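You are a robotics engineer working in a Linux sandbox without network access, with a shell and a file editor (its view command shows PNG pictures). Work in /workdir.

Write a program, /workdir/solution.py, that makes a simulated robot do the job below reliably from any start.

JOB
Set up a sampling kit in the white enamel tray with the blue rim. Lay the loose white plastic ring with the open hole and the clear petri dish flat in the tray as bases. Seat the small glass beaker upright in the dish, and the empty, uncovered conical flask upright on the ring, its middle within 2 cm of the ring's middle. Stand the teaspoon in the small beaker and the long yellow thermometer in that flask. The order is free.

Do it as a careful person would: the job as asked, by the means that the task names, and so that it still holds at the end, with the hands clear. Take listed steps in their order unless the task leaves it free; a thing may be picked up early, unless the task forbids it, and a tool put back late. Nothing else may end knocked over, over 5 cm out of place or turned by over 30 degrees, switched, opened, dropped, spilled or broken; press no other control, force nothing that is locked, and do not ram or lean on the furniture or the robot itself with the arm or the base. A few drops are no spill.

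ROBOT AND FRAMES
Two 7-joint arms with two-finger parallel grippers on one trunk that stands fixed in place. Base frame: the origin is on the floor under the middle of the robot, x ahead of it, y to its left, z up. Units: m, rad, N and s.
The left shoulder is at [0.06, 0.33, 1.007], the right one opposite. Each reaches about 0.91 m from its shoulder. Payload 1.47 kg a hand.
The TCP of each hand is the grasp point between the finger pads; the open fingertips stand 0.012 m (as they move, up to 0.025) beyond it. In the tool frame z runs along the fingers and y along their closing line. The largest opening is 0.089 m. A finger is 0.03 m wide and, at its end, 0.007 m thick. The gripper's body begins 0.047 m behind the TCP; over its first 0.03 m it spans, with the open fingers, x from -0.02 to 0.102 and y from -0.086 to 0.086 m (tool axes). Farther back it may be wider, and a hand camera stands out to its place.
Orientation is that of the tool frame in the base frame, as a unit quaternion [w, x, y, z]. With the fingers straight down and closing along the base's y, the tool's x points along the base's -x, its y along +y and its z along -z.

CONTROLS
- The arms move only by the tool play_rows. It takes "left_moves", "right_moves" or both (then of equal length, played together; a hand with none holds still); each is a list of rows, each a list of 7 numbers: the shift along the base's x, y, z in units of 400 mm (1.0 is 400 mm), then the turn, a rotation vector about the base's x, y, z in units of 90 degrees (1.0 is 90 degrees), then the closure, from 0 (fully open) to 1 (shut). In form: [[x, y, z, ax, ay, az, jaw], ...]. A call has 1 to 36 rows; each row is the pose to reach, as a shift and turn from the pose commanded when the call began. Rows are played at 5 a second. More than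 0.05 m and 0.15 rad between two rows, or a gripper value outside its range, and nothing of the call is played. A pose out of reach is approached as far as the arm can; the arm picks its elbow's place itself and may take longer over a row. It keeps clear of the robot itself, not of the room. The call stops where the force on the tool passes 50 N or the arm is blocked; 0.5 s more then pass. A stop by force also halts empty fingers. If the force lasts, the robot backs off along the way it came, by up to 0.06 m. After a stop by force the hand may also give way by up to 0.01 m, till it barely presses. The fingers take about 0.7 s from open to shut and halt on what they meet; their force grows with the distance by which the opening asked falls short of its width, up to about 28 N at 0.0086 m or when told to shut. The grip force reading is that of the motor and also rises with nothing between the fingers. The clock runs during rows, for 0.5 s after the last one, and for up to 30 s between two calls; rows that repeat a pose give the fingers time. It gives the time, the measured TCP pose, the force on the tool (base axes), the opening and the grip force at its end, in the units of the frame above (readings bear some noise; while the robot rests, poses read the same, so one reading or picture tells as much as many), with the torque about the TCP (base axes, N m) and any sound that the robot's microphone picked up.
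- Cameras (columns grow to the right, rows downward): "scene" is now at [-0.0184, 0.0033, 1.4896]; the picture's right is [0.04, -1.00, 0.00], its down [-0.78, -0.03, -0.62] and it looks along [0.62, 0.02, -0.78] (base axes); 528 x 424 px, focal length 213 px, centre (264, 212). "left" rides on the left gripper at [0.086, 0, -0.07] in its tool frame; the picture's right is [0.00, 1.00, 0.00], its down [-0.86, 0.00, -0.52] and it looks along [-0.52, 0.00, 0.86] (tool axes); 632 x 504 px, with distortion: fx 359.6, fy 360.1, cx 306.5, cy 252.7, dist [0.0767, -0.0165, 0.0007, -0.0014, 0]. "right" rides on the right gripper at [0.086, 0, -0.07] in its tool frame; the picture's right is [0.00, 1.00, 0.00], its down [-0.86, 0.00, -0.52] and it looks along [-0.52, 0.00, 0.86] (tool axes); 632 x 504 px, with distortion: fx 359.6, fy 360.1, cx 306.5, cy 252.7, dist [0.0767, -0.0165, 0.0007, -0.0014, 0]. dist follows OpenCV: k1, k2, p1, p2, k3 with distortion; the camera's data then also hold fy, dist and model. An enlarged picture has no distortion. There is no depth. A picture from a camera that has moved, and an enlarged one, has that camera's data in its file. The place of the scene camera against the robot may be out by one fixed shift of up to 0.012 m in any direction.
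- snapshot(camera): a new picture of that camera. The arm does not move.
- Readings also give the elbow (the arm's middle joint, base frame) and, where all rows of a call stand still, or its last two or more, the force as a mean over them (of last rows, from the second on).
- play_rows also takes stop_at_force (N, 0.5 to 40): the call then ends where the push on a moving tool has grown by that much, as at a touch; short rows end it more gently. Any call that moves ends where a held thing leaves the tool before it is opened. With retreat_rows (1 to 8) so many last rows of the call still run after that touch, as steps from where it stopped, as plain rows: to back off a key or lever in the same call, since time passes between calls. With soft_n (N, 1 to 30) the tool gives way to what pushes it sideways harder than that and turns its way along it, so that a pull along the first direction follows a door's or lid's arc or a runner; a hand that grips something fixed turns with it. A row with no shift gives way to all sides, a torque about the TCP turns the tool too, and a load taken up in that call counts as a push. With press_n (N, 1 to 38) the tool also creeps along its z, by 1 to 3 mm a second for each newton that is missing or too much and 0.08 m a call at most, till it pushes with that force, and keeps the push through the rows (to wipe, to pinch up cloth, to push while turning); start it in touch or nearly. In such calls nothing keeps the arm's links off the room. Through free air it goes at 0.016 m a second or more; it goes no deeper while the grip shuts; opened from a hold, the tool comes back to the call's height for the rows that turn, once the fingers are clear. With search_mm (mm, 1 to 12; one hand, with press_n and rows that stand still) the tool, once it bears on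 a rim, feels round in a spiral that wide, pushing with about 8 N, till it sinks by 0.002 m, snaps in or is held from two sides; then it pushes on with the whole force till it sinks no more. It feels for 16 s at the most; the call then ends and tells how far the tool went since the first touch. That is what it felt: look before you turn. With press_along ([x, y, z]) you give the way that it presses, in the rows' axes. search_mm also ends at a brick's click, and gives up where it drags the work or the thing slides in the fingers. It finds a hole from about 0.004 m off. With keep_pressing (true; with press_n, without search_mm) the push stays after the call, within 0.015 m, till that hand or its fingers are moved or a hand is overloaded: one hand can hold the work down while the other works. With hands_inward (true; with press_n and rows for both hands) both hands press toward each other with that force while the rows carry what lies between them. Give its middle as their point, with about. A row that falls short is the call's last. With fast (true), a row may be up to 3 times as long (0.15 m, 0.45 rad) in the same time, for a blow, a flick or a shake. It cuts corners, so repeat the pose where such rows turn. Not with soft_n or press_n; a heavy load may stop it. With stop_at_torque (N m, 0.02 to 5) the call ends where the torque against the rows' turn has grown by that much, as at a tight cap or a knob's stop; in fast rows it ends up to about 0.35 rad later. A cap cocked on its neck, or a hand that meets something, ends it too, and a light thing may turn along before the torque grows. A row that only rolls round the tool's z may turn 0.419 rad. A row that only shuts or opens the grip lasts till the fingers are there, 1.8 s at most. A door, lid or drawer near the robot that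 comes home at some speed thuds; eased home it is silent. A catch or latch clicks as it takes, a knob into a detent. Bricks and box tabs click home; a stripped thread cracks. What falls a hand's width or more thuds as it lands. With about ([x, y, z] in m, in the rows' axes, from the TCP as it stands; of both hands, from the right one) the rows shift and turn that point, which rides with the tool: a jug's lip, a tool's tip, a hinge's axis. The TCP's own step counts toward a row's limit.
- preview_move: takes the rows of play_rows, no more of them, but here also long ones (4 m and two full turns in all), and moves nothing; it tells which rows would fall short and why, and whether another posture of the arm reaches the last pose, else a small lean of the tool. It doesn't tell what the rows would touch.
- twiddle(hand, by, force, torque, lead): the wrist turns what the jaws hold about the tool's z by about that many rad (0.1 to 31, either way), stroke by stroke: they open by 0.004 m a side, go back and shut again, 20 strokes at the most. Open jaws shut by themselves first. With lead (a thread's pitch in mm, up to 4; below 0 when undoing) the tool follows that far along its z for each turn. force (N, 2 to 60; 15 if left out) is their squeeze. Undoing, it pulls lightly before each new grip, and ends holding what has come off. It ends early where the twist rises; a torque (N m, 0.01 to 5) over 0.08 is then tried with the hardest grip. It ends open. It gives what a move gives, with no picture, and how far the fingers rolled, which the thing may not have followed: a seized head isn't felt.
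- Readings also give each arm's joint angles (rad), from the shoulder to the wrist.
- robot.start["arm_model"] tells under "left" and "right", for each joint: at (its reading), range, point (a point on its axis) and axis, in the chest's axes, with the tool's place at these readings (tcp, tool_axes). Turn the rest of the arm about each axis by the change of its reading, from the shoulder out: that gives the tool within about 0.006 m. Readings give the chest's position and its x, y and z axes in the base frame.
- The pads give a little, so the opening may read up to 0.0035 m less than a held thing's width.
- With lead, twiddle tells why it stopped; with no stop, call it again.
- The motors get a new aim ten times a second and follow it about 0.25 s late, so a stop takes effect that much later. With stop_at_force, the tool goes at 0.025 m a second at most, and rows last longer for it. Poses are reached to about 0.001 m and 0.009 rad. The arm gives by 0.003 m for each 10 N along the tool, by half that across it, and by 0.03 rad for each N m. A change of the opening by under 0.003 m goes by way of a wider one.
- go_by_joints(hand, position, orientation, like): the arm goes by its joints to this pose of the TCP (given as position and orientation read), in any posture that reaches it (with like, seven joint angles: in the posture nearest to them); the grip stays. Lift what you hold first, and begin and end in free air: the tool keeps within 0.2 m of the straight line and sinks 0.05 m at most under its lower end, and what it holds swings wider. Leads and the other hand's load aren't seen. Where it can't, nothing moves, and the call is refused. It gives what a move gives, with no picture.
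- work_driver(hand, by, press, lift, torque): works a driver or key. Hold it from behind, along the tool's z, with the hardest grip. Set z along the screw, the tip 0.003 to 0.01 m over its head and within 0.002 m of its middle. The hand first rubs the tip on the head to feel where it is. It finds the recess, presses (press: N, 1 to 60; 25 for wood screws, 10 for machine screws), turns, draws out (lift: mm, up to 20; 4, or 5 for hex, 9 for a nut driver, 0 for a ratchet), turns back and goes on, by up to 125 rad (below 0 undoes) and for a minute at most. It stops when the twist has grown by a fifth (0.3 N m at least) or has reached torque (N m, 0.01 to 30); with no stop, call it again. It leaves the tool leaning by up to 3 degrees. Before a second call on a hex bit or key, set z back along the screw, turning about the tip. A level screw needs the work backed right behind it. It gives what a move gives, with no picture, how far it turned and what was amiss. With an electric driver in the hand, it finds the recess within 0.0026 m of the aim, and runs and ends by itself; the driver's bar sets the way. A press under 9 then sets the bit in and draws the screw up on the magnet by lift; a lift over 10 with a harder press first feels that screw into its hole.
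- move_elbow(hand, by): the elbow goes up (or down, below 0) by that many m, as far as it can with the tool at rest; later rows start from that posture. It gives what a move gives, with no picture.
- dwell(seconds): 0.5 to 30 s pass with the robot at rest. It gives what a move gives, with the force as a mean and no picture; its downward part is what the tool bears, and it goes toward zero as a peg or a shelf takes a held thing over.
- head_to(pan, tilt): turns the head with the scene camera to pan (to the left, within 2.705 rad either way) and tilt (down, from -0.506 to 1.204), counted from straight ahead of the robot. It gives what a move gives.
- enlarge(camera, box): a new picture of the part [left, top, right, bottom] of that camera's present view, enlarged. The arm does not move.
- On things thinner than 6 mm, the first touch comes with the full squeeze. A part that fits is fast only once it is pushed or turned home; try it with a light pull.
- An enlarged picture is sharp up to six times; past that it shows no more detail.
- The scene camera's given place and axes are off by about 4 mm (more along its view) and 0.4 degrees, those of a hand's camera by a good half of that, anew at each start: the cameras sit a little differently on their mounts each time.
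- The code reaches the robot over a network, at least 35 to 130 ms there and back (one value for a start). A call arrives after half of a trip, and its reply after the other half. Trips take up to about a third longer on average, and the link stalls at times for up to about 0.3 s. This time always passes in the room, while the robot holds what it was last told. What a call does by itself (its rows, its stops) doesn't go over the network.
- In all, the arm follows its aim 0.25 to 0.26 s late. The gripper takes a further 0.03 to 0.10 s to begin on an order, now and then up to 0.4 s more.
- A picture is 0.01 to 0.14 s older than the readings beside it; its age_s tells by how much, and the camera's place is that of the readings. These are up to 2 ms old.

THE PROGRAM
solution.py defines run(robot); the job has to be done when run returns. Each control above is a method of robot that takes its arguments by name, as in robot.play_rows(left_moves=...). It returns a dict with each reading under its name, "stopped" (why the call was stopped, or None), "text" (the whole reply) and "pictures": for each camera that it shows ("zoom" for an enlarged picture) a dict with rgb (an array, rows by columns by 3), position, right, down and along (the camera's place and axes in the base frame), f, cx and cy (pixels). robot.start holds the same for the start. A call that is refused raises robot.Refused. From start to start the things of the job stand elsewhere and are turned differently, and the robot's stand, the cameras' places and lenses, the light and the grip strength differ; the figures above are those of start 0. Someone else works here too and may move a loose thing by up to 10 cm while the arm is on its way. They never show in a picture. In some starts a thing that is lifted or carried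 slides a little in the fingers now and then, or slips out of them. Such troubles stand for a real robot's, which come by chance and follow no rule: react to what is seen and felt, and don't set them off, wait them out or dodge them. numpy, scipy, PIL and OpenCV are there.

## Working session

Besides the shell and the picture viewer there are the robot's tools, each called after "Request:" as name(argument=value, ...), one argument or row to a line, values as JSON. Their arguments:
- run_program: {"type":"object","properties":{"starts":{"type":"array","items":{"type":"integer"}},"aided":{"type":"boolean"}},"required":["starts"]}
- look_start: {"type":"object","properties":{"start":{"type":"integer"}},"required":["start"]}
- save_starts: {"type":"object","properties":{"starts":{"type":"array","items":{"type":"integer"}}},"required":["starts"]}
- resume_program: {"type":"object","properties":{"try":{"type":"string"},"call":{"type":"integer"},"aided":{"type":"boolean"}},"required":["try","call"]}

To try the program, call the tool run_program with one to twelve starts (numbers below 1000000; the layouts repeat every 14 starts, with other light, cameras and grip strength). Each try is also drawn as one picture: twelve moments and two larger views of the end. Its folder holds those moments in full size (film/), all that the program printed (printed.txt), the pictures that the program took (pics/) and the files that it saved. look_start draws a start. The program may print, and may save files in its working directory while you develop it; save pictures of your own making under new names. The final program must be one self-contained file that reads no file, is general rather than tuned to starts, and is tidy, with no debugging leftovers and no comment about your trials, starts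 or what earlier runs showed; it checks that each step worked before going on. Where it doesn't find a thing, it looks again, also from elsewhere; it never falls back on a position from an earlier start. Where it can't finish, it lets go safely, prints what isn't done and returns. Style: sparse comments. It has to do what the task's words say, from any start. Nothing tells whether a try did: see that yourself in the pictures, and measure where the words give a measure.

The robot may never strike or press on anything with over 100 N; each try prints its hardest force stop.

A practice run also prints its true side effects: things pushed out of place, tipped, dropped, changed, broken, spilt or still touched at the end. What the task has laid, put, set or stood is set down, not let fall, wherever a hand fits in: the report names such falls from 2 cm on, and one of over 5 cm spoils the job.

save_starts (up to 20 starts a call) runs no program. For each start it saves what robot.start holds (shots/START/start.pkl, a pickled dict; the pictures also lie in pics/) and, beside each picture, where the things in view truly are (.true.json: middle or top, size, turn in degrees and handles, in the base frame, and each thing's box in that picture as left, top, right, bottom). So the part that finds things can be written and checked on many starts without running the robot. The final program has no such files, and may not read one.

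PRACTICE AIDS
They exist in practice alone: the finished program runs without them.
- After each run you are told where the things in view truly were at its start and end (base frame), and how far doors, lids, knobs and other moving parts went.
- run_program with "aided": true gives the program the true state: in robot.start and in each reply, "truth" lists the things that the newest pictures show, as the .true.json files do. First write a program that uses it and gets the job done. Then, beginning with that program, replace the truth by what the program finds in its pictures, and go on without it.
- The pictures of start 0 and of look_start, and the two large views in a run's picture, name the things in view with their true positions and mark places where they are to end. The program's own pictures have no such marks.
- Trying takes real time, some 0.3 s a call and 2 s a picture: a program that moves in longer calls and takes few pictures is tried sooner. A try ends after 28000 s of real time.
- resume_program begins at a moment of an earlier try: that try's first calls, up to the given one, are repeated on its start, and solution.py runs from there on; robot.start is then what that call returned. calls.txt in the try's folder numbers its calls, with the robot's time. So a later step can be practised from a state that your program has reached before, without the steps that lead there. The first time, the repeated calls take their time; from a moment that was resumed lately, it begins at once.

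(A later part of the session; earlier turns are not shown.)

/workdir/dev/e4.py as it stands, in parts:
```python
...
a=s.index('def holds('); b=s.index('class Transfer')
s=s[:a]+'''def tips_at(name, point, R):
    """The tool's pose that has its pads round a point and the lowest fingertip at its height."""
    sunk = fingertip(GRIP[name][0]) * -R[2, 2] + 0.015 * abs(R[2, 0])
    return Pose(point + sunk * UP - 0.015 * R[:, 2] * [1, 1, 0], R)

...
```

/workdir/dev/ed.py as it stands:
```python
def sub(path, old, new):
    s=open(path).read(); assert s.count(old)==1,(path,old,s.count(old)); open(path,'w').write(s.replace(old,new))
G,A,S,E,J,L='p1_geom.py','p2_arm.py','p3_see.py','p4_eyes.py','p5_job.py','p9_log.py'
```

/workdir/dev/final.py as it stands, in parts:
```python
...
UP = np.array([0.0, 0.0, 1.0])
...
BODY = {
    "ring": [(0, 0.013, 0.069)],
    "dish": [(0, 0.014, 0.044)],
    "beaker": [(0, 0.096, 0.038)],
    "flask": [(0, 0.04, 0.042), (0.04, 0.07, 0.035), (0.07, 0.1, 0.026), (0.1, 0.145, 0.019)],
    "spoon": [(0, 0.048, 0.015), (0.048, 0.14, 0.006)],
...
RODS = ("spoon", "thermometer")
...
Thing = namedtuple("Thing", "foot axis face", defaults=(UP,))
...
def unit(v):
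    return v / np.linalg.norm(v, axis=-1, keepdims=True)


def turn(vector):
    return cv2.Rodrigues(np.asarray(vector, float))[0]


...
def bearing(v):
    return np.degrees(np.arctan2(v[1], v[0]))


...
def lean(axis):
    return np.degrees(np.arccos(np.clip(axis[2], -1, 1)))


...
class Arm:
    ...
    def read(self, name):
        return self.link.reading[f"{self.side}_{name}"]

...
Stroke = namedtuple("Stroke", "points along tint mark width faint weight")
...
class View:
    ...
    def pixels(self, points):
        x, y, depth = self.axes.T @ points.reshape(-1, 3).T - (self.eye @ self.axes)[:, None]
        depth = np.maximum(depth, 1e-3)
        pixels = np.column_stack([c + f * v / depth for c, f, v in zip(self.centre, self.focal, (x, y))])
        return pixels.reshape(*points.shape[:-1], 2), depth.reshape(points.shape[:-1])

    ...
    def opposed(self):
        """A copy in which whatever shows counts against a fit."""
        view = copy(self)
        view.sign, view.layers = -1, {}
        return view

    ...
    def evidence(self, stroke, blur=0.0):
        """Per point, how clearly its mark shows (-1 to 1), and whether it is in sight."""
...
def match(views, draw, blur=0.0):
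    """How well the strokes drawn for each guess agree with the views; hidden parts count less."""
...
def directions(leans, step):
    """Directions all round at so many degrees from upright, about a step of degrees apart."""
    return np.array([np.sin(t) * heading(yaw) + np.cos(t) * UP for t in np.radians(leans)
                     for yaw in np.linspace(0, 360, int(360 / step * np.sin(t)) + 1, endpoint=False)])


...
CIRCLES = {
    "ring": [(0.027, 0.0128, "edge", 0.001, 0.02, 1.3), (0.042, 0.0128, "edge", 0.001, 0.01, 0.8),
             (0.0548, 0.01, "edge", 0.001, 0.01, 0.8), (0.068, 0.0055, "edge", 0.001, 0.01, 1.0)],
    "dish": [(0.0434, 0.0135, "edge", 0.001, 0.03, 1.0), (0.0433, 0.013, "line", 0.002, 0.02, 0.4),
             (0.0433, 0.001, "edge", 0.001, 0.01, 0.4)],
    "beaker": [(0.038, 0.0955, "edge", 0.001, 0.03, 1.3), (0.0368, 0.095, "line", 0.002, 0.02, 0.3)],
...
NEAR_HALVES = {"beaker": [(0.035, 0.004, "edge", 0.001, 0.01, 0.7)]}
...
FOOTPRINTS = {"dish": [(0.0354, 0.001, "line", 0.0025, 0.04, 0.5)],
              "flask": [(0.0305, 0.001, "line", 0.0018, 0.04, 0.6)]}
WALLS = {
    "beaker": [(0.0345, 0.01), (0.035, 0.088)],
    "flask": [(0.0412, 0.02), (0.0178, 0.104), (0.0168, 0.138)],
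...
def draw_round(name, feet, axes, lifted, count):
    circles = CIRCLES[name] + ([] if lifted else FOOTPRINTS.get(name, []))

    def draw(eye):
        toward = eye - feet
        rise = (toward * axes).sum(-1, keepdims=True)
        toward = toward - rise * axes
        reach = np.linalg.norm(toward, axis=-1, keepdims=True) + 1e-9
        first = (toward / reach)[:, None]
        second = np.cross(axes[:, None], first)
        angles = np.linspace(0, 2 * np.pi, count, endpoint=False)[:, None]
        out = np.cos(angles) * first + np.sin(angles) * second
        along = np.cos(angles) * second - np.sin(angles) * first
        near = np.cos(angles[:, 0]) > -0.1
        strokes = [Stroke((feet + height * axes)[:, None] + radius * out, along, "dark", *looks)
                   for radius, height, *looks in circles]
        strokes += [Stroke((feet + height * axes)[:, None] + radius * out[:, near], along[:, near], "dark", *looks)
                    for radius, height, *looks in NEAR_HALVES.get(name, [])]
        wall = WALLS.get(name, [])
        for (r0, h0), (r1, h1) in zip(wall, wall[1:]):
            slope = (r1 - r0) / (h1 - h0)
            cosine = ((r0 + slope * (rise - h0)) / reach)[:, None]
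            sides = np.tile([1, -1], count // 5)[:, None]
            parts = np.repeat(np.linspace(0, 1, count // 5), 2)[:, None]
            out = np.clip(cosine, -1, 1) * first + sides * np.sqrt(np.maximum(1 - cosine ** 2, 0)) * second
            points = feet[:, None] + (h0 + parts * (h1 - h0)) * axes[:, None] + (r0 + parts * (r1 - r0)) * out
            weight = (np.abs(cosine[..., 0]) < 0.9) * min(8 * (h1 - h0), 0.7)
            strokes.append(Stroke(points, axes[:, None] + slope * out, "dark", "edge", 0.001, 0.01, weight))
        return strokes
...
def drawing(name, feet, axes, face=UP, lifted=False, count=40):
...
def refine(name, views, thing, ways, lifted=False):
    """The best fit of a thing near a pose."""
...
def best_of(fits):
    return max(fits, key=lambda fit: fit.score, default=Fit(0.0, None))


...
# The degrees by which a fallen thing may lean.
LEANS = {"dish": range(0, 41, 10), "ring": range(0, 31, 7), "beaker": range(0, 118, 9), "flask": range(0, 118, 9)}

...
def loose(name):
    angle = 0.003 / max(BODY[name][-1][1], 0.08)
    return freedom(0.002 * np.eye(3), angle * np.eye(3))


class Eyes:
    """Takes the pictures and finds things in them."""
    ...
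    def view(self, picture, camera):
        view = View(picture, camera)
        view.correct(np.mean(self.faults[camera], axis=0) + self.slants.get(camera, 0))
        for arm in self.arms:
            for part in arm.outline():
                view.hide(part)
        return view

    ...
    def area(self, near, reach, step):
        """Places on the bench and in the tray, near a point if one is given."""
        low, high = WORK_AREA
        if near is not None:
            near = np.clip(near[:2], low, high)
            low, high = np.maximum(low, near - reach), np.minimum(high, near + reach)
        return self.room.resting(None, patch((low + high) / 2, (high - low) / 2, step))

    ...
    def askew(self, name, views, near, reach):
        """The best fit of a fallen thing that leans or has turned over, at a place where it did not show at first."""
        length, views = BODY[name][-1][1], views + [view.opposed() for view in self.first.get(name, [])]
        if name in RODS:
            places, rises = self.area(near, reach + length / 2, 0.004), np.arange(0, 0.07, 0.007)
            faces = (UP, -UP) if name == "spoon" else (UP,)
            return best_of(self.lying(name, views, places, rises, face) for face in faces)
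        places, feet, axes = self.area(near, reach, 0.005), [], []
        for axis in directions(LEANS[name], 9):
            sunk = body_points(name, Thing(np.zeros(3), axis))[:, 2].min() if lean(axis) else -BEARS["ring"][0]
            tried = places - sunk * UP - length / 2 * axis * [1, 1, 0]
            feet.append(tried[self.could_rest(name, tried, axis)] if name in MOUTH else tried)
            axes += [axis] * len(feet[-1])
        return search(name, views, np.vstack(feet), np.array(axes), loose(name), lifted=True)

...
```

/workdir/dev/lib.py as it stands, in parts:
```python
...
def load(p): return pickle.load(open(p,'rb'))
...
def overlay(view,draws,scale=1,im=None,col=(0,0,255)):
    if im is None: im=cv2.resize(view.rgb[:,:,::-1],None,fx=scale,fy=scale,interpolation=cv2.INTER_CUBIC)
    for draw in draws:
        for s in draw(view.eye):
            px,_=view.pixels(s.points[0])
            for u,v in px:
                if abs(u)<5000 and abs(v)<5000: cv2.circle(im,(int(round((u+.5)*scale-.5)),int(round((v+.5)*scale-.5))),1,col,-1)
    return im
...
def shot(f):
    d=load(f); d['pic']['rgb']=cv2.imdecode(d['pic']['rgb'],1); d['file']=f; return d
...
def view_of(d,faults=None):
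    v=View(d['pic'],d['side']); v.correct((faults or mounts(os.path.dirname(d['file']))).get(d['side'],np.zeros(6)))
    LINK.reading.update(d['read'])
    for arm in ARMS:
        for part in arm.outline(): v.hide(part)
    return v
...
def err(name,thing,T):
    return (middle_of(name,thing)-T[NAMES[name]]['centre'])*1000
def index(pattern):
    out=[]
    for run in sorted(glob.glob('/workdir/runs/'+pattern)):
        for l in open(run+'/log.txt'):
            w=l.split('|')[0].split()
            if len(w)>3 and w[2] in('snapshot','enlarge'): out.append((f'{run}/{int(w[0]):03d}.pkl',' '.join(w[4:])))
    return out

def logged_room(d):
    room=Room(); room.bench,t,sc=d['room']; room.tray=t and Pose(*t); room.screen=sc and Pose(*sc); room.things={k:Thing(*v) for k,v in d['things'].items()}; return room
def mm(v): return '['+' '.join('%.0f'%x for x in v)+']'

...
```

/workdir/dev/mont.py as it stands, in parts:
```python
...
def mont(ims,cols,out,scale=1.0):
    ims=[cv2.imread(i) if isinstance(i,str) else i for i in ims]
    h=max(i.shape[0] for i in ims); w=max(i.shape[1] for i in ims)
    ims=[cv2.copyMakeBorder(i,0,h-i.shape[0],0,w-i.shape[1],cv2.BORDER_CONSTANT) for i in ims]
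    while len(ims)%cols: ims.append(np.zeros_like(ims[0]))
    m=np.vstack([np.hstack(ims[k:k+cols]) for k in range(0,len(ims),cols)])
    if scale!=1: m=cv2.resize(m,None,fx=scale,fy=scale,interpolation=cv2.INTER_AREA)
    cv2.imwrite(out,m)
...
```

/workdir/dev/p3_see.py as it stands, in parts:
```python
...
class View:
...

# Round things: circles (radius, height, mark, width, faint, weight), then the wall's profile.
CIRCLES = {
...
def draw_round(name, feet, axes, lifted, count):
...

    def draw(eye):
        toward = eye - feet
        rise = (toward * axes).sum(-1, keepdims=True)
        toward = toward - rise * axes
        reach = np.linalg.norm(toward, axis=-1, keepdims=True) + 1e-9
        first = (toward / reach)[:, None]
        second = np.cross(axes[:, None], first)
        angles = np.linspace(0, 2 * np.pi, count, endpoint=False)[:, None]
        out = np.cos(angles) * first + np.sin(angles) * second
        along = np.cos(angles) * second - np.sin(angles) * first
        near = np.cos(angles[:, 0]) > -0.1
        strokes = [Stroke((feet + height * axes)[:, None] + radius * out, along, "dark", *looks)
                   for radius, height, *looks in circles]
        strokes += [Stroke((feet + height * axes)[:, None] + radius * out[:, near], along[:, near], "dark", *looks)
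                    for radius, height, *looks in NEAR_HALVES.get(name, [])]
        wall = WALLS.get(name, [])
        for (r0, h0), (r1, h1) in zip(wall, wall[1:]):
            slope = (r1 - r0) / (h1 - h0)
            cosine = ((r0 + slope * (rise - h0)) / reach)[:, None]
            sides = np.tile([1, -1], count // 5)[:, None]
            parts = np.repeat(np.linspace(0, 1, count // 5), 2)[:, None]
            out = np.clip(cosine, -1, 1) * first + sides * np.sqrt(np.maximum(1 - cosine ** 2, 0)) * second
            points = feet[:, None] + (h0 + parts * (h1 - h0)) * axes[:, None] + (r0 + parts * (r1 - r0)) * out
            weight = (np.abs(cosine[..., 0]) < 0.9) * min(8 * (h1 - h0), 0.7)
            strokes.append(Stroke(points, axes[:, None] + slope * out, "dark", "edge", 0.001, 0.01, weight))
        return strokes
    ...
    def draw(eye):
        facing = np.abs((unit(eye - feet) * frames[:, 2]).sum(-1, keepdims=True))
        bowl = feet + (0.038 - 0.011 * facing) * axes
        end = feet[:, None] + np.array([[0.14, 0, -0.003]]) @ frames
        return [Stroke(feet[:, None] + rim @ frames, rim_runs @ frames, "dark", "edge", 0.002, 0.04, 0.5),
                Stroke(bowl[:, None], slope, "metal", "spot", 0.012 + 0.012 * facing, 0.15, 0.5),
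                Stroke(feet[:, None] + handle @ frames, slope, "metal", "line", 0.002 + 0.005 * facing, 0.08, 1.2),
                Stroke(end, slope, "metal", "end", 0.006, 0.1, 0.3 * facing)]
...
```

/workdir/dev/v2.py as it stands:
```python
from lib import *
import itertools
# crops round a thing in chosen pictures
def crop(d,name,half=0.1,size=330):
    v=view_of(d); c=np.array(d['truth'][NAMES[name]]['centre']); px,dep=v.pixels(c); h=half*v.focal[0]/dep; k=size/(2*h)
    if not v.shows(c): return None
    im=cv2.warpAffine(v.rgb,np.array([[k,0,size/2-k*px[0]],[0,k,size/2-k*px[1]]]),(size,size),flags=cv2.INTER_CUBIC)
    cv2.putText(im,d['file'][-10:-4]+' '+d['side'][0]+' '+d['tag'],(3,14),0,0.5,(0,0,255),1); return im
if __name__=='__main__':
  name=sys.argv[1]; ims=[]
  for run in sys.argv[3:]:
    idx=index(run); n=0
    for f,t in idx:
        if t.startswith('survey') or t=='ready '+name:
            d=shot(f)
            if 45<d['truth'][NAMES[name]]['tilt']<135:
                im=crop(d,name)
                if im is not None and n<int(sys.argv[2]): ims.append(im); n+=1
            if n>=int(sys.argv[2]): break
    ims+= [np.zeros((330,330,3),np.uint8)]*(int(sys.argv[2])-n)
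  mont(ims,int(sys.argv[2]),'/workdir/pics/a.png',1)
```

View /workdir/pics/a.png

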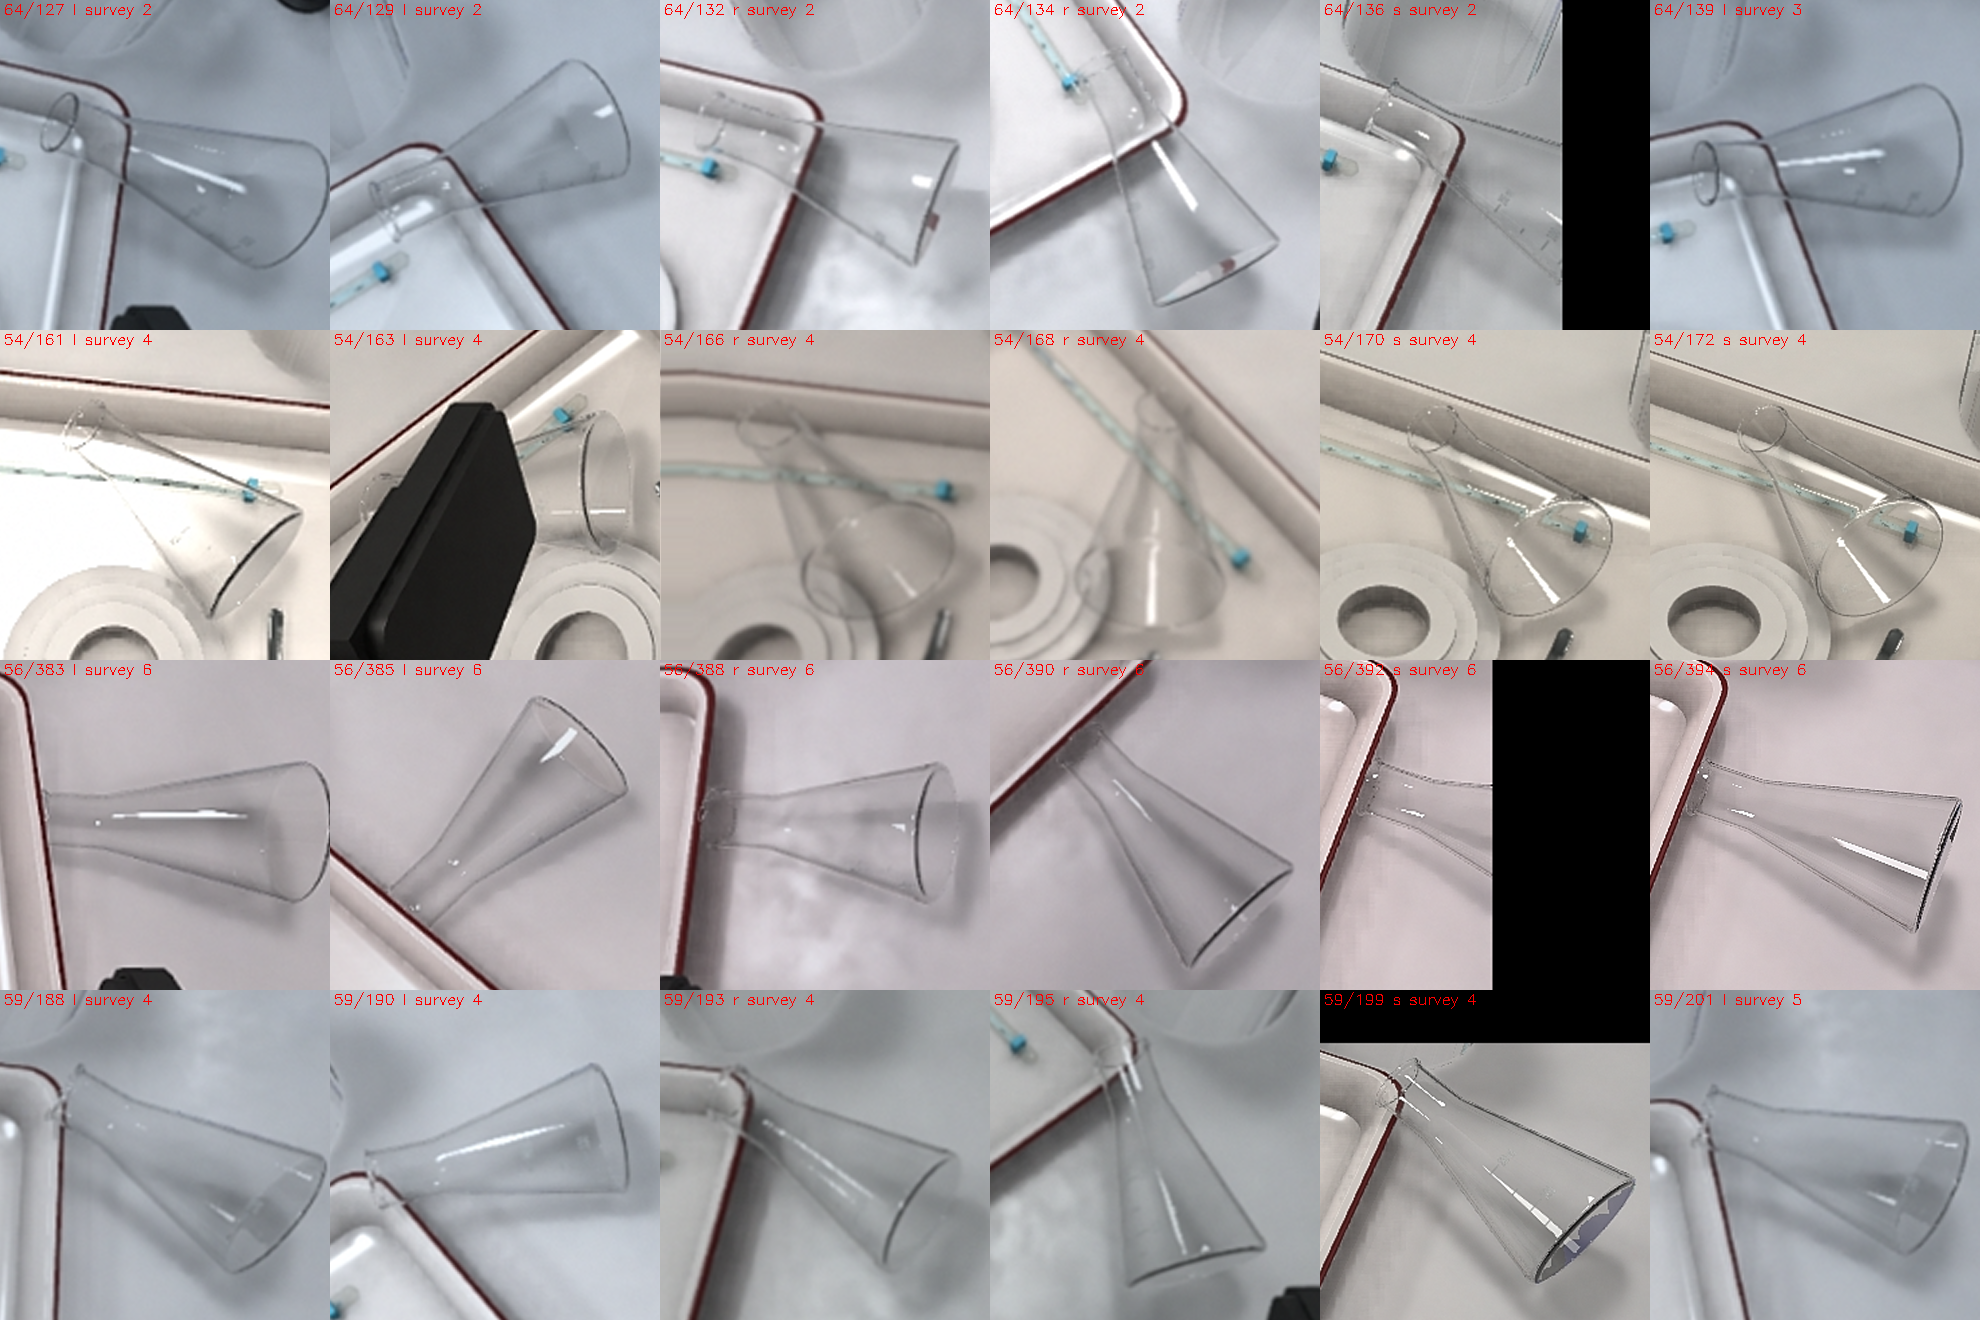

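```bash
cd /workdir/dev; export OMP_NUM_THREADS=1; cat > t63.py <<'E'
from lib import *
cases=load('lying.pkl')
for i in (2,3,4,16): cases[i]['axis']=cases[i]['other'] if i!=2 else cases[i]['axis']
keep=CIRCLES.copy(); NH=dict(NEAR_HALVES)
out=[]
for i,c in enumerate(cases):
    name=c['name']; L=BODY[name][-1][1]; vs=[view_of(shot(f)) for f in c['fs']]
    CIRCLES[name]=[]; NEAR_HALVES.pop(name,None)
    ax=np.array([turn(np.radians(a)*UP)@c['axis'] for a in np.arange(-25,25.1,0.5)])
    sc=match(vs,drawing(name,c['centre']-L/2*ax,ax,lifted=True),0.0015); k=np.argmax(sc)
    c['axis']=ax[k]; c['foot']=c['centre']-L/2*ax[k]
    print(i,name,'%.0f %.2f'%(bearing(ax[k]),sc[k]))
pickle.dump(cases,open('lying2.pkl','wb'))
from v2 import crop
CIRCLES.update(keep)
ims=[]
for i in (2,3,10,16,0,5,7,14,17,19):
    c=cases[i]
    for f in (c['fs'][0],c['fs'][2],c['fs'][4]):
        d=shot(f); v=view_of(d); im=overlay(v,[drawing(c['name'],c['foot'][None],c['axis'][None],lifted=True,count=24)],3)
        px,dep=v.pixels(c['centre']); h=0.1*v.focal[0]/dep*3; size=320; k=size/(2*h); px=px*3
        ims.append(cv2.warpAffine(im[:,:,::-1],np.array([[k,0,size/2-k*px[0]],[0,k,size/2-k*px[1]]]),(size,size),flags=cv2.INTER_AREA)[:,:,::-1])
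mont(ims,6,'/workdir/pics/a.png',1)
E
python t63.py
```

```text
0 flask 84 0.42
1 flask 84 0.46
2 beaker 93 0.71
3 beaker 119 0.58
4 beaker 105 0.57
5 flask 59 0.47
6 flask 59 0.43
7 flask 72 0.52
8 flask 74 0.59
9 flask 76 0.51
10 beaker 118 0.80
11 beaker 115 0.74
12 beaker 111 0.81
13 beaker 106 0.77
14 flask 82 0.59
15 flask 81 0.48
16 beaker -164 0.67
17 flask 64 0.54
18 flask 64 0.53
19 flask 66 0.56
20 flask 64 0.58
21 flask 64 0.59
```

View /workdir/pics/a.png

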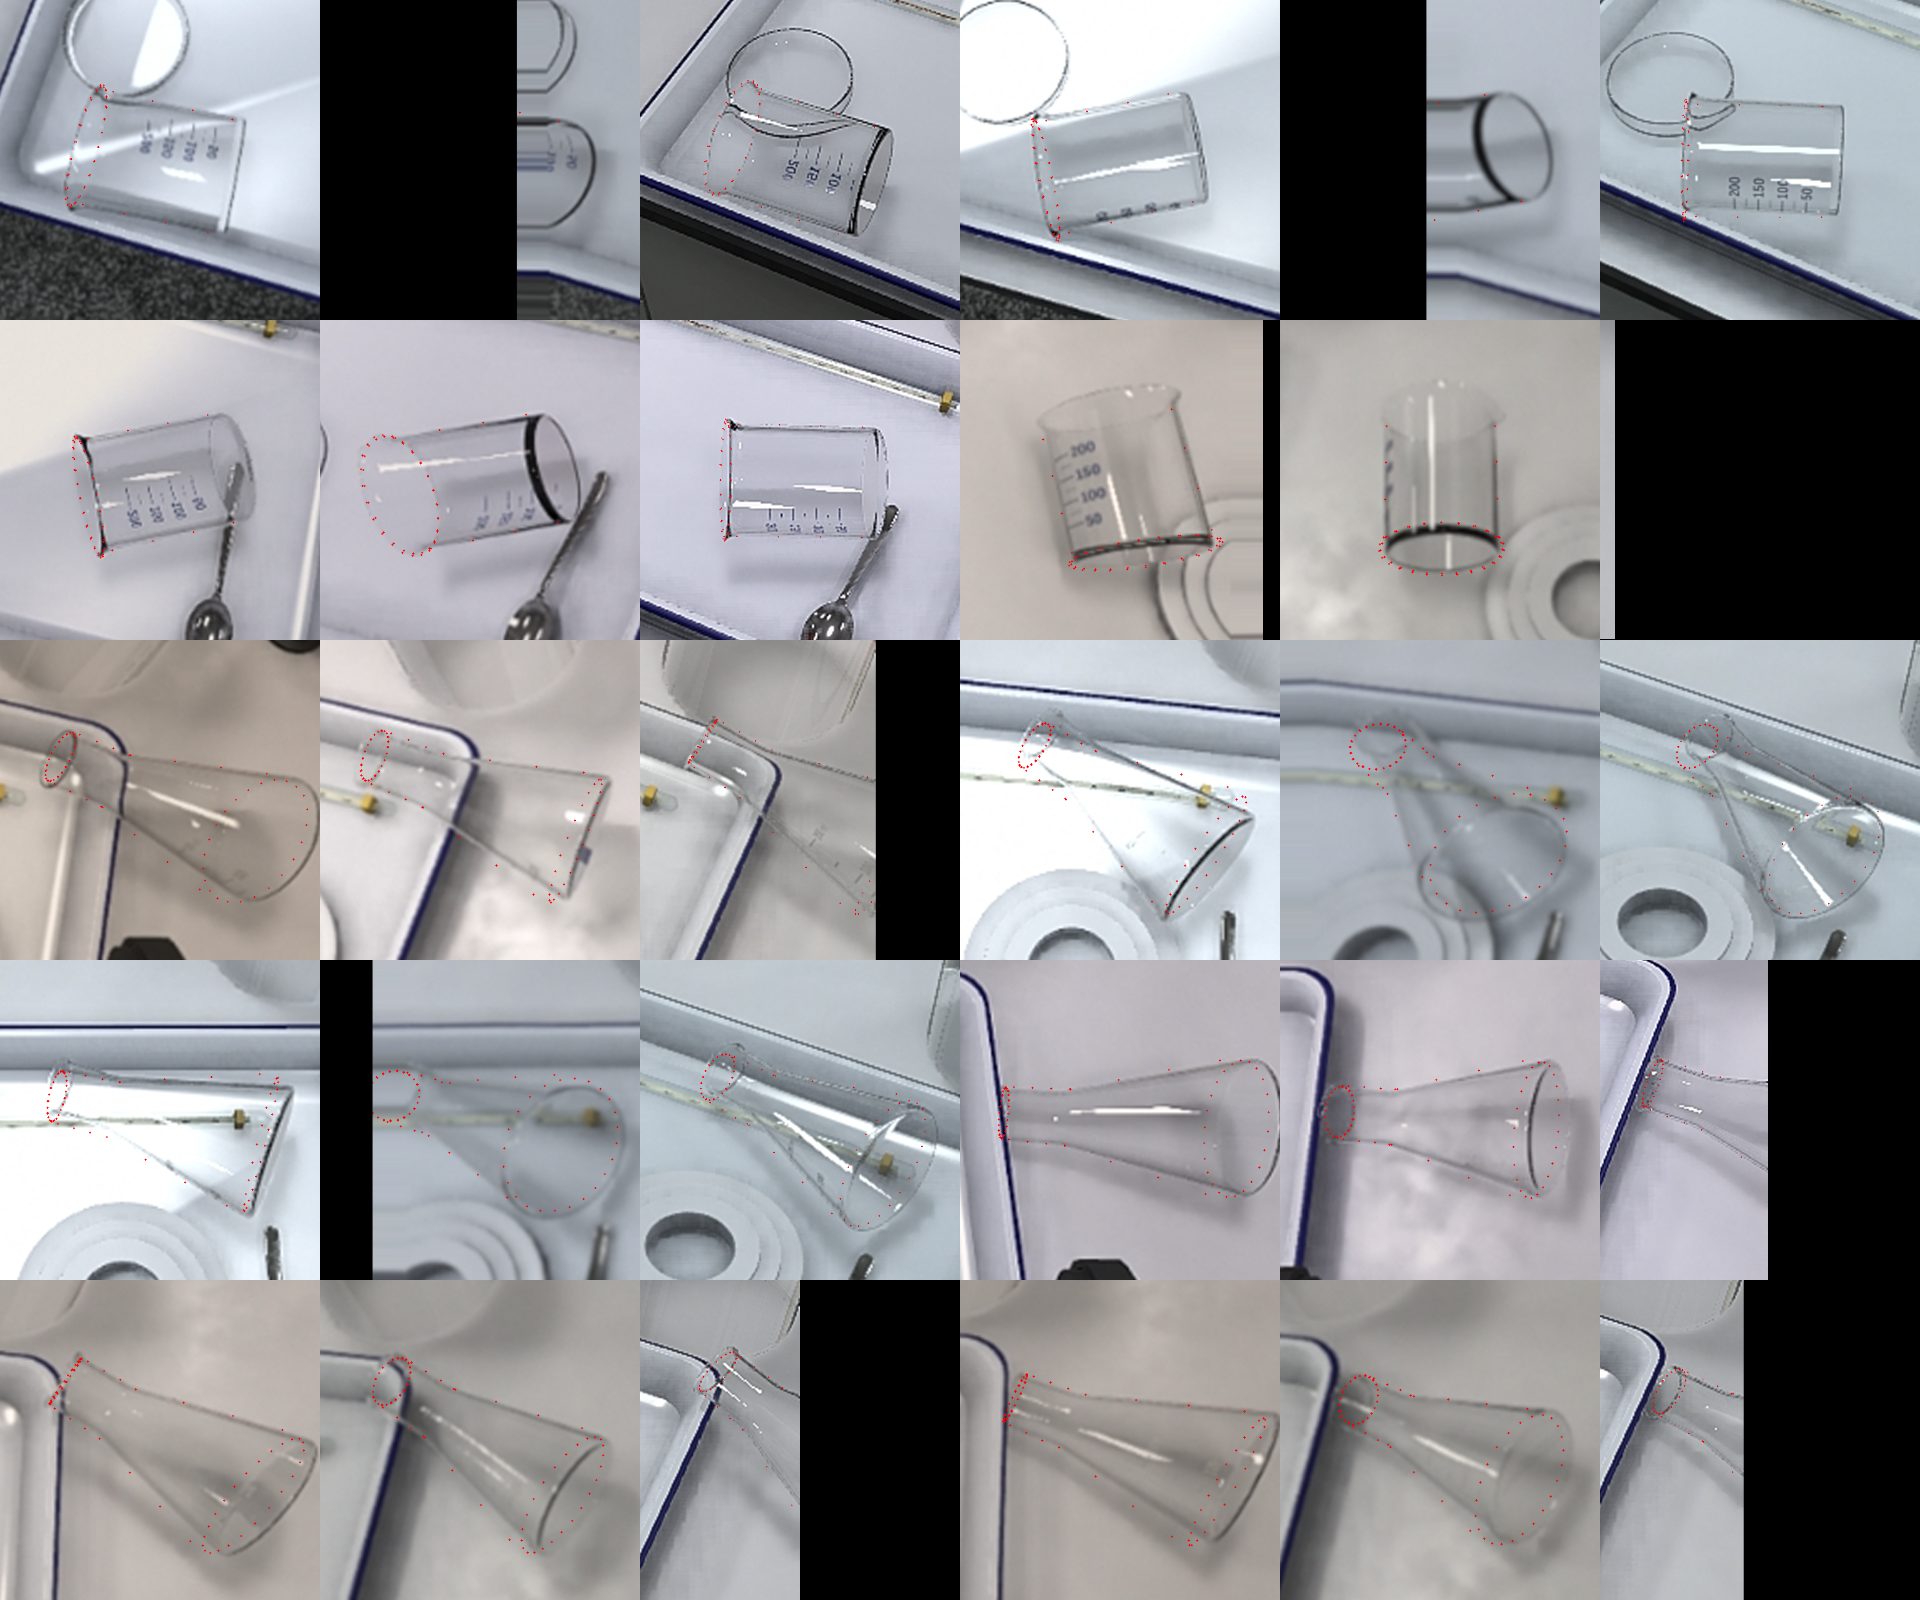

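```bash
cd /workdir/dev; export OMP_NUM_THREADS=1; cat > t64.py <<'E'
from lib import *
cases=load('lying2.pkl'); c=cases[16]; a=c['axis']*[-1,-1,1]; c['axis']=a; c['foot']=c['centre']-0.048*a
pickle.dump(cases,open('lying3.pkl','wb'))
def circle(v,c,r,h,looks,half):
    foot,axis=c['foot'],c['axis']; t=v.eye-foot; rise=t@axis; t=t-rise*axis; first=unit(t); second=np.cross(axis,first)
    an=np.linspace(-1.2,1.2,16)[:,None]+(np.pi if half=='far' else 0)
    out=np.cos(an)*first+np.sin(an)*second; al=np.cos(an)*second-np.sin(an)*first
    val,seen=v.evidence(Stroke((foot+h*axis+r*out)[None],al[None],'dark',*looks,1.0))
    return (val*seen).sum(),seen.sum(),np.degrees(np.arctan2(rise-h,np.linalg.norm(t)))
for name,ids,ends in (('beaker',(2,3,4,10,11,12,13,16),{'base':(np.arange(0.031,0.0375,0.001),np.arange(-0.002,0.008,0.001)),'mouth':(np.arange(0.034,0.041,0.001),np.arange(0.089,0.099,0.001))}),
                 ('flask',(0,1,14,15,17,19,20),{'base':(np.arange(0.036,0.0445,0.001),np.arange(-0.002,0.011,0.001)),'mouth':(np.arange(0.014,0.02,0.001),np.arange(0.138,0.148,0.001))})):
    vs=[(view_of(shot(f)),cases[i]) for i in ids for f in cases[i]['fs']]
    for end,(rs,hs) in ends.items():
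        for half in('near','far'):
            for looks in (('edge',0.001,0.02),('line',0.002,0.02),('line',0.004,0.08)):
                res={}
                for r,h in product(rs,hs):
                    o=np.array([circle(v,c,r,h,looks,half) for v,c in vs])
                    for k,m in (('below',o[:,2]<-8),('side',abs(o[:,2])<=8),('above',o[:,2]>8)):
                        res.setdefault(k,[]).append((o[m,0].sum()/max(o[m,1].sum(),1),r,h))
                print(name,end,half,looks,' | '.join('%s %.2f r%.1f h%.1f'%(k,max(x)[0],max(x)[1]*1e3,max(x)[2]*1e3) for k,x in res.items()),flush=True)
E
time python t64.py
```

```text
beaker base near ('edge', 0.001, 0.02) below 0.90 r32.0 h1.0 | side 0.76 r31.0 h-1.0 | above 0.66 r32.0 h-1.0
beaker base near ('line', 0.002, 0.02) below 0.41 r36.0 h1.0 | side 0.25 r31.0 h0.0 | above 0.15 r31.0 h0.0
beaker base near ('line', 0.004, 0.08) below 0.45 r34.0 h2.0 | side 0.28 r31.0 h1.0 | above 0.15 r34.0 h4.0
beaker base far ('edge', 0.001, 0.02) below 0.67 r34.0 h0.0 | side 0.64 r31.0 h-1.0 | above 0.25 r31.0 h-2.0
beaker base far ('line', 0.002, 0.02) below 0.51 r31.0 h0.0 | side -0.06 r31.0 h-2.0 | above -0.04 r31.0 h5.0
beaker base far ('line', 0.004, 0.08) below 0.30 r31.0 h0.0 | side 0.02 r31.0 h-2.0 | above -0.09 r31.0 h-2.0
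beaker mouth near ('edge', 0.001, 0.02) below 0.25 r40.0 h95.0 | side 0.72 r36.0 h96.0 | above 0.81 r34.0 h93.0
beaker mouth near ('line', 0.002, 0.02) below -0.02 r34.0 h97.0 | side 0.41 r35.0 h95.0 | above 0.57 r38.0 h95.0
beaker mouth near ('line', 0.004, 0.08) below -0.03 r34.0 h96.0 | side 0.27 r38.0 h94.0 | above 0.48 r37.0 h95.0
beaker mouth far ('edge', 0.001, 0.02) below 0.22 r35.0 h95.0 | side 0.41 r34.0 h96.0 | above 0.60 r34.0 h89.0
beaker mouth far ('line', 0.002, 0.02) below -0.10 r35.0 h92.0 | side 0.02 r34.0 h90.0 | above 0.06 r34.0 h95.0
beaker mouth far ('line', 0.004, 0.08) below -0.07 r37.0 h93.0 | side 0.02 r34.0 h90.0 | above 0.00 r40.0 h99.0
flask base near ('edge', 0.001, 0.02) below 0.59 r36.0 h1.0 | side 0.77 r36.0 h0.0 | above 0.75 r37.0 h-2.0
flask base near ('line', 0.002, 0.02) below 0.21 r36.0 h1.0 | side 0.48 r37.0 h1.0 | above 0.58 r39.0 h1.0
flask base near ('line', 0.004, 0.08) below 0.24 r36.0 h1.0 | side 0.38 r36.0 h1.0 | above 0.39 r37.0 h0.0
flask base far ('edge', 0.001, 0.02) below 0.40 r41.0 h1.0 | side 0.47 r36.0 h2.0 | above 0.10 r37.0 h2.0
flask base far ('line', 0.002, 0.02) below 0.03 r37.0 h2.0 | side -0.06 r36.0 h8.0 | above -0.14 r36.0 h-2.0
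flask base far ('line', 0.004, 0.08) below 0.00 r36.0 h2.0 | side -0.03 r36.0 h8.0 | above -0.08 r36.0 h8.0
flask mouth near ('edge', 0.001, 0.02) below 0.29 r19.0 h146.0 | side 0.34 r17.0 h146.0 | above 0.68 r18.0 h144.0
flask mouth near ('line', 0.002, 0.02) below -0.11 r19.0 h147.0 | side -0.02 r17.0 h145.0 | above 0.25 r16.0 h143.0
flask mouth near ('line', 0.004, 0.08) below -0.03 r19.0 h147.0 | side -0.06 r14.0 h144.0 | above 0.15 r16.0 h143.0
flask mouth far ('edge', 0.001, 0.02) below 0.22 r17.0 h145.0 | side 0.24 r16.0 h147.0 | above 0.51 r19.0 h146.0
flask mouth far ('line', 0.002, 0.02) below -0.05 r16.0 h143.0 | side -0.15 r19.0 h144.0 | above 0.24 r17.0 h145.0
flask mouth far ('line', 0.004, 0.08) below -0.04 r15.0 h143.0 | side -0.12 r19.0 h145.0 | above 0.07 r17.0 h145.0
real	1m11.306s
user	1m10.698s
sys	0m0.804s
```

```bash
cd /workdir/dev; export OMP_NUM_THREADS=1; mkdir -p v18; cp p[1-5]_{geom,arm,see,eyes,job}.py final.py v18/ 2>/dev/null; ls v18; python - <<'E'
from ed import *
sub(S,'''WALLS = {
''','''# A toppled glass shows the near halves of its ends, and its whole base only from that side.
TOPPLED = {
    "beaker": [(0.0335, 0.0005, "edge", 0.001, 0.02, 0.7), (0.037, 0.0955, "edge", 0.001, 0.01, 0.6)],
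    "flask": [(0.0378, 0.001, "edge", 0.001, 0.02, 0.6), (0.0378, 0.001, "line", 0.002, 0.02, 0.3),
              (0.0175, 0.1445, "edge", 0.001, 0.01, 0.3)],
}
UNDERSIDES = {"beaker": [(0.033, 0.0005, "line", 0.0025, 0.03, 1.0)],
              "flask": [(0.039, 0.001, "edge", 0.001, 0.01, 0.4)]}
WALLS = {
''')
sub(S,'''    circles = CIRCLES[name] + ([] if lifted else FOOTPRINTS.get(name, []))

''','''    circles = CIRCLES[name] + ([] if lifted else FOOTPRINTS.get(name, []))
    halves, undersides = NEAR_HALVES.get(name, []), []
    if name in TOPPLED and np.median(lean(axes.T)) > 54:
        circles, halves, undersides = [], TOPPLED[name], UNDERSIDES[name]

''')
sub(S,'''                    for radius, height, *looks in NEAR_HALVES.get(name, [])]
''','''                    for radius, height, *looks in halves]
        strokes += [Stroke((feet + height * axes)[:, None] + radius * out, along, "dark", *looks,
                           weight * (rise < -0.15 * reach)) for radius, height, *looks, weight in undersides]
''')
sub(E,'''LEANS = {"dish": range(0, 41, 10), "ring": range(0, 31, 7), "beaker": range(0, 118, 9), "flask": range(0, 118, 9)}''',
'''LEANS = {"dish": [range(0, 41, 10)], "ring": [range(0, 31, 7)],
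         "beaker": [range(0, 46, 9), range(61, 118, 9)], "flask": [range(0, 46, 9), range(63, 118, 9)]}''')
sub(E,'''        places, feet, axes = self.area(near, reach, 0.005), [], []
        for axis in directions(LEANS[name], 9):
''','''        return best_of(self.leaning(name, views, self.area(near, reach, 0.005), leans) for leans in LEANS[name])

    def leaning(self, name, views, places, leans):
        length, feet, axes = BODY[name][-1][1], [], []
        for axis in directions(leans, 9):
''')
sub(E,'''        length, views = BODY[name][-1][1], views + [view.opposed() for view in self.first.get(name, [])]
        if name in RODS:
            places, rises = self.area(near, reach + length / 2, 0.004), np.arange(0, 0.07, 0.007)''','''        views = views + [view.opposed() for view in self.first.get(name, [])]
        if name in RODS:
            places, rises = self.area(near, reach + BODY[name][-1][1] / 2, 0.004), np.arange(0, 0.07, 0.007)''')
E
cat > t65.py <<'E'
from lib import *
cases=load('lying3.pkl')
for i in map(int,sys.argv[1:]):
    c=cases[i]; name=c['name']; ds=[shot(f) for f in c['fs']]; vs=[view_of(d) for d in ds]; T=ds[-1]['truth']
    room=logged_room(ds[-1]); room.things.pop(name,None); eyes=Eyes(None,room,[]); t0=time.process_time()
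    old=[shot(f) for f in c['first']]; eyes.first[name]=[view_of(d) for d in [d for d in old if d['side']!='scene']+old[-1:]]
    f=eyes.askew(name,vs,c['centre']+[0.03,-0.02,0],0.08); L=BODY[name][-1][1]
    allv=vs+[v.opposed() for v in eyes.first[name]]
    flip=refine(name,allv,Thing(c['centre']+L/2*c['axis']*[1,1,-1],c['axis']*[-1,-1,1]),loose(name),True)
    true=refine(name,allv,Thing(c['foot'],c['axis']),loose(name),True)
    print(i,name,'%.2f'%f.score,mm(err(name,f.thing,T)),'off %.0f'%np.degrees(np.arccos(f.thing.axis@c['axis'])),'lean %.0f/%.0f'%(lean(f.thing.axis),lean(c['axis'])),'true %.2f'%true.score,mm(err(name,true.thing,T)),'flip %.2f'%flip.score,'%.0fs'%(time.process_time()-t0),flush=True)
E
(python t65.py 2 3 4 10 11 12 13 16 0 1 > o1.txt &  python t65.py 5 6 7 8 9 14 15 17 19 20 > o2.txt; wait); cat o1.txt o2.txt
```

```text
final.py
p1_geom.py
p2_arm.py
p3_see.py
p4_eyes.py
p5_job.py
2 beaker 0.49 [-3 -1 4] off 176 lean 94/88 true 0.52 [-1 -1 3] flip 0.48 32s
3 beaker 0.59 [-0 -2 7] off 3 lean 88/88 true 0.59 [-0 -2 7] flip 0.53 36s
4 beaker 0.60 [0 -2 5] off 3 lean 90/88 true 0.60 [0 -2 5] flip 0.55 35s
10 beaker 0.66 [-2 0 2] off 1 lean 89/88 true 0.66 [-2 0 2] flip 0.59 45s
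11 beaker 0.62 [-1 -1 1] off 1 lean 88/88 true 0.62 [-1 -1 1] flip 0.59 42s
12 beaker 0.69 [-2 1 1] off 1 lean 89/88 true 0.69 [-2 1 1] flip 0.63 42s
13 beaker 0.64 [-2 -1 2] off 1 lean 88/88 true 0.64 [-2 -1 2] flip 0.59 40s
16 beaker 0.49 [-0 1 1] off 1 lean 88/88 true 0.49 [-0 1 1] flip 0.49 38s
0 flask 0.49 [1 -2 1] off 3 lean 82/80 true 0.49 [1 -2 1] flip 0.19 40s
1 flask 0.50 [1 -1 3] off 3 lean 81/80 true 0.50 [2 -1 2] flip 0.18 41s
5 flask 0.31 [-0 -3 7] off 8 lean 99/97 true 0.29 [-3 -2 1] flip 0.14 43s
6 flask 0.31 [1 -3 6] off 9 lean 100/97 true 0.28 [-2 -4 2] flip 0.14 42s
7 flask 0.33 [4 -2 5] off 6 lean 97/97 true 0.32 [2 0 -3] flip 0.14 41s
8 flask 0.33 [1 -1 -2] off 4 lean 99/97 true 0.33 [2 -0 -3] flip 0.12 42s
9 flask 0.33 [3 -0 2] off 8 lean 96/97 true 0.31 [1 -1 -2] flip 0.11 41s
14 flask 0.47 [-1 2 1] off 2 lean 98/99 true 0.48 [-1 1 2] flip 0.17 45s
15 flask 0.54 [-1 0 2] off 1 lean 85/84 true 0.54 [-1 0 2] flip 0.20 43s
17 flask 0.45 [1 -2 0] off 1 lean 86/85 true 0.45 [1 -2 -0] flip 0.17 46s
19 flask 0.44 [3 -2 -1] off 3 lean 101/99 true 0.44 [3 -2 -1] flip 0.15 47s
20 flask 0.43 [2 -0 1] off 2 lean 99/99 true 0.43 [2 -2 -1] flip 0.17 47s
```

```bash
cd /workdir/dev; export OMP_NUM_THREADS=1; python - <<'E'
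s=open('p3_see.py').read()
a=s.index('# Round things: circles'); b=s.index('WALLS = {')
s=s[:a]+'''# Round things: circles, then the wall's profile. Of a circle, only the near half (1) or the far one (-1)
# may show, and that only from the mouth's side (1) or the base's (-1).
Arc = namedtuple("Arc", "radius height mark width faint weight half side", defaults=(0, 0))
CIRCLES = {
    "ring": [Arc(0.027, 0.0128, "edge", 0.001, 0.02, 1.3), Arc(0.042, 0.0128, "edge", 0.001, 0.01, 0.8),
             Arc(0.0548, 0.01, "edge", 0.001, 0.01, 0.8), Arc(0.068, 0.0055, "edge", 0.001, 0.01, 1.0)],
    "dish": [Arc(0.0434, 0.0135, "edge", 0.001, 0.03, 1.0), Arc(0.0433, 0.013, "line", 0.002, 0.02, 0.4),
             Arc(0.0433, 0.001, "edge", 0.001, 0.01, 0.4)],
    "beaker": [Arc(0.038, 0.0955, "edge", 0.001, 0.03, 1.3), Arc(0.0368, 0.095, "line", 0.002, 0.02, 0.3),
               Arc(0.035, 0.004, "edge", 0.001, 0.01, 0.7, 1)],
    "flask": [Arc(0.0162, 0.1425, "line", 0.002, 0.04, 0.5), Arc(0.0165, 0.1425, "edge", 0.001, 0.04, 0.6),
              Arc(0.0415, 0.009, "edge", 0.001, 0.01, 0.5)],
    "large beaker": [Arc(0.067, 0.003, "edge", 0.002, 0.01, 1.0), Arc(0.071, 0.198, "edge", 0.002, 0.02, 0.5)],
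}
# These dark circles show only where the glass stands on something.
FOOTPRINTS = {"dish": [Arc(0.0354, 0.001, "line", 0.0025, 0.04, 0.5)],
              "flask": [Arc(0.0305, 0.001, "line", 0.0018, 0.04, 0.6)]}
TOPPLED = {
    "beaker": [Arc(0.0335, 0.0005, "edge", 0.001, 0.02, 0.9, 1), Arc(0.032, 0.0, "line", 0.002, 0.02, 0.8, -1, -1),
               Arc(0.037, 0.0955, "edge", 0.001, 0.02, 0.8, 1, 1)],
    "flask": [Arc(0.0378, 0.001, "edge", 0.001, 0.02, 0.6, 1), Arc(0.0378, 0.001, "line", 0.002, 0.02, 0.3, 1, 1),
              Arc(0.04, 0.001, "edge", 0.001, 0.01, 0.3, -1, -1), Arc(0.0175, 0.1445, "edge", 0.001, 0.01, 0.3)],
}
'''+s[b:]
a=s.index('    circles = CIRCLES[name] + ([]'); b=s.index('    def draw(eye):\n        toward = eye - feet')
s=s[:a]+'''    arcs = CIRCLES[name] + ([] if lifted else FOOTPRINTS.get(name, []))
    if name in TOPPLED and np.median(lean(axes.T)) > 54:
        arcs = TOPPLED[name]

'''+s[b:]
a=s.index('        near = np.cos(angles[:, 0]) > -0.1'); b=s.index('        wall = WALLS.get(name, [])')
s=s[:a]+'''        strokes = []
        for radius, height, *looks, weight, half, side in arcs:
            part = half * np.cos(angles[:, 0]) > -0.1 if half else slice(None)
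            strokes.append(Stroke((feet + height * axes)[:, None] + radius * out[:, part], along[:, part],
                                  "dark", *looks, weight * (side * (rise + 0.15 * reach) >= 0)))
'''+s[b:]
open('p3_see.py','w').write(s)
E
cat > t66.py <<'E'
from lib import *
cases=load('lying3.pkl')
for i in map(int,sys.argv[1:]):
    c=cases[i]; name=c['name']; ds=[shot(f) for f in c['fs']]; vs=[view_of(d) for d in ds]; T=ds[-1]['truth']; L=BODY[name][-1][1]
    old=[shot(f) for f in c['first']]; first=[view_of(d) for d in [d for d in old if d['side']!='scene']+old[-1:]]
    allv=vs+[v.opposed() for v in first]
    flip=refine(name,allv,Thing(c['centre']+L/2*c['axis']*[1,1,-1],c['axis']*[-1,-1,1]),loose(name),True)
    true=refine(name,allv,Thing(c['foot'],c['axis']),loose(name),True)
    print(i,name,'true %.2f'%true.score,mm(err(name,true.thing,T)),'flip %.2f'%flip.score,mm(err(name,flip.thing,T)),flush=True)
E
python t66.py 2 3 4 10 11 12 13 16 0 5 7 8 14 17 19
```

```text
2 beaker true 0.61 [-0 -1 2] flip 0.45 [-1 -0 1]
3 beaker true 0.64 [0 -1 4] flip 0.52 [-1 -1 7]
4 beaker true 0.63 [1 -1 4] flip 0.51 [-0 -1 6]
10 beaker true 0.66 [-1 1 0] flip 0.56 [4 0 -6]
11 beaker true 0.61 [-1 -1 1] flip 0.55 [0 -1 -1]
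12 beaker true 0.71 [-1 1 -1] flip 0.59 [-0 -1 0]
13 beaker true 0.67 [-0 -0 -0] flip 0.55 [-0 -1 2]
16 beaker true 0.55 [-1 1 3] flip 0.46 [4 1 -0]
0 flask true 0.48 [1 -1 2] flip 0.16 [-5 -7 -0]
5 flask true 0.34 [1 -1 -2] flip 0.17 [-7 -4 -5]
7 flask true 0.35 [1 -0 -3] flip 0.13 [-4 6 -4]
8 flask true 0.36 [1 -1 -2] flip 0.11 [4 4 3]
14 flask true 0.47 [-0 -0 1] flip 0.17 [2 3 -11]
17 flask true 0.44 [1 -0 0] flip 0.15 [-4 -6 2]
19 flask true 0.45 [3 -2 -2] flip 0.16 [-0 -5 -5]
```

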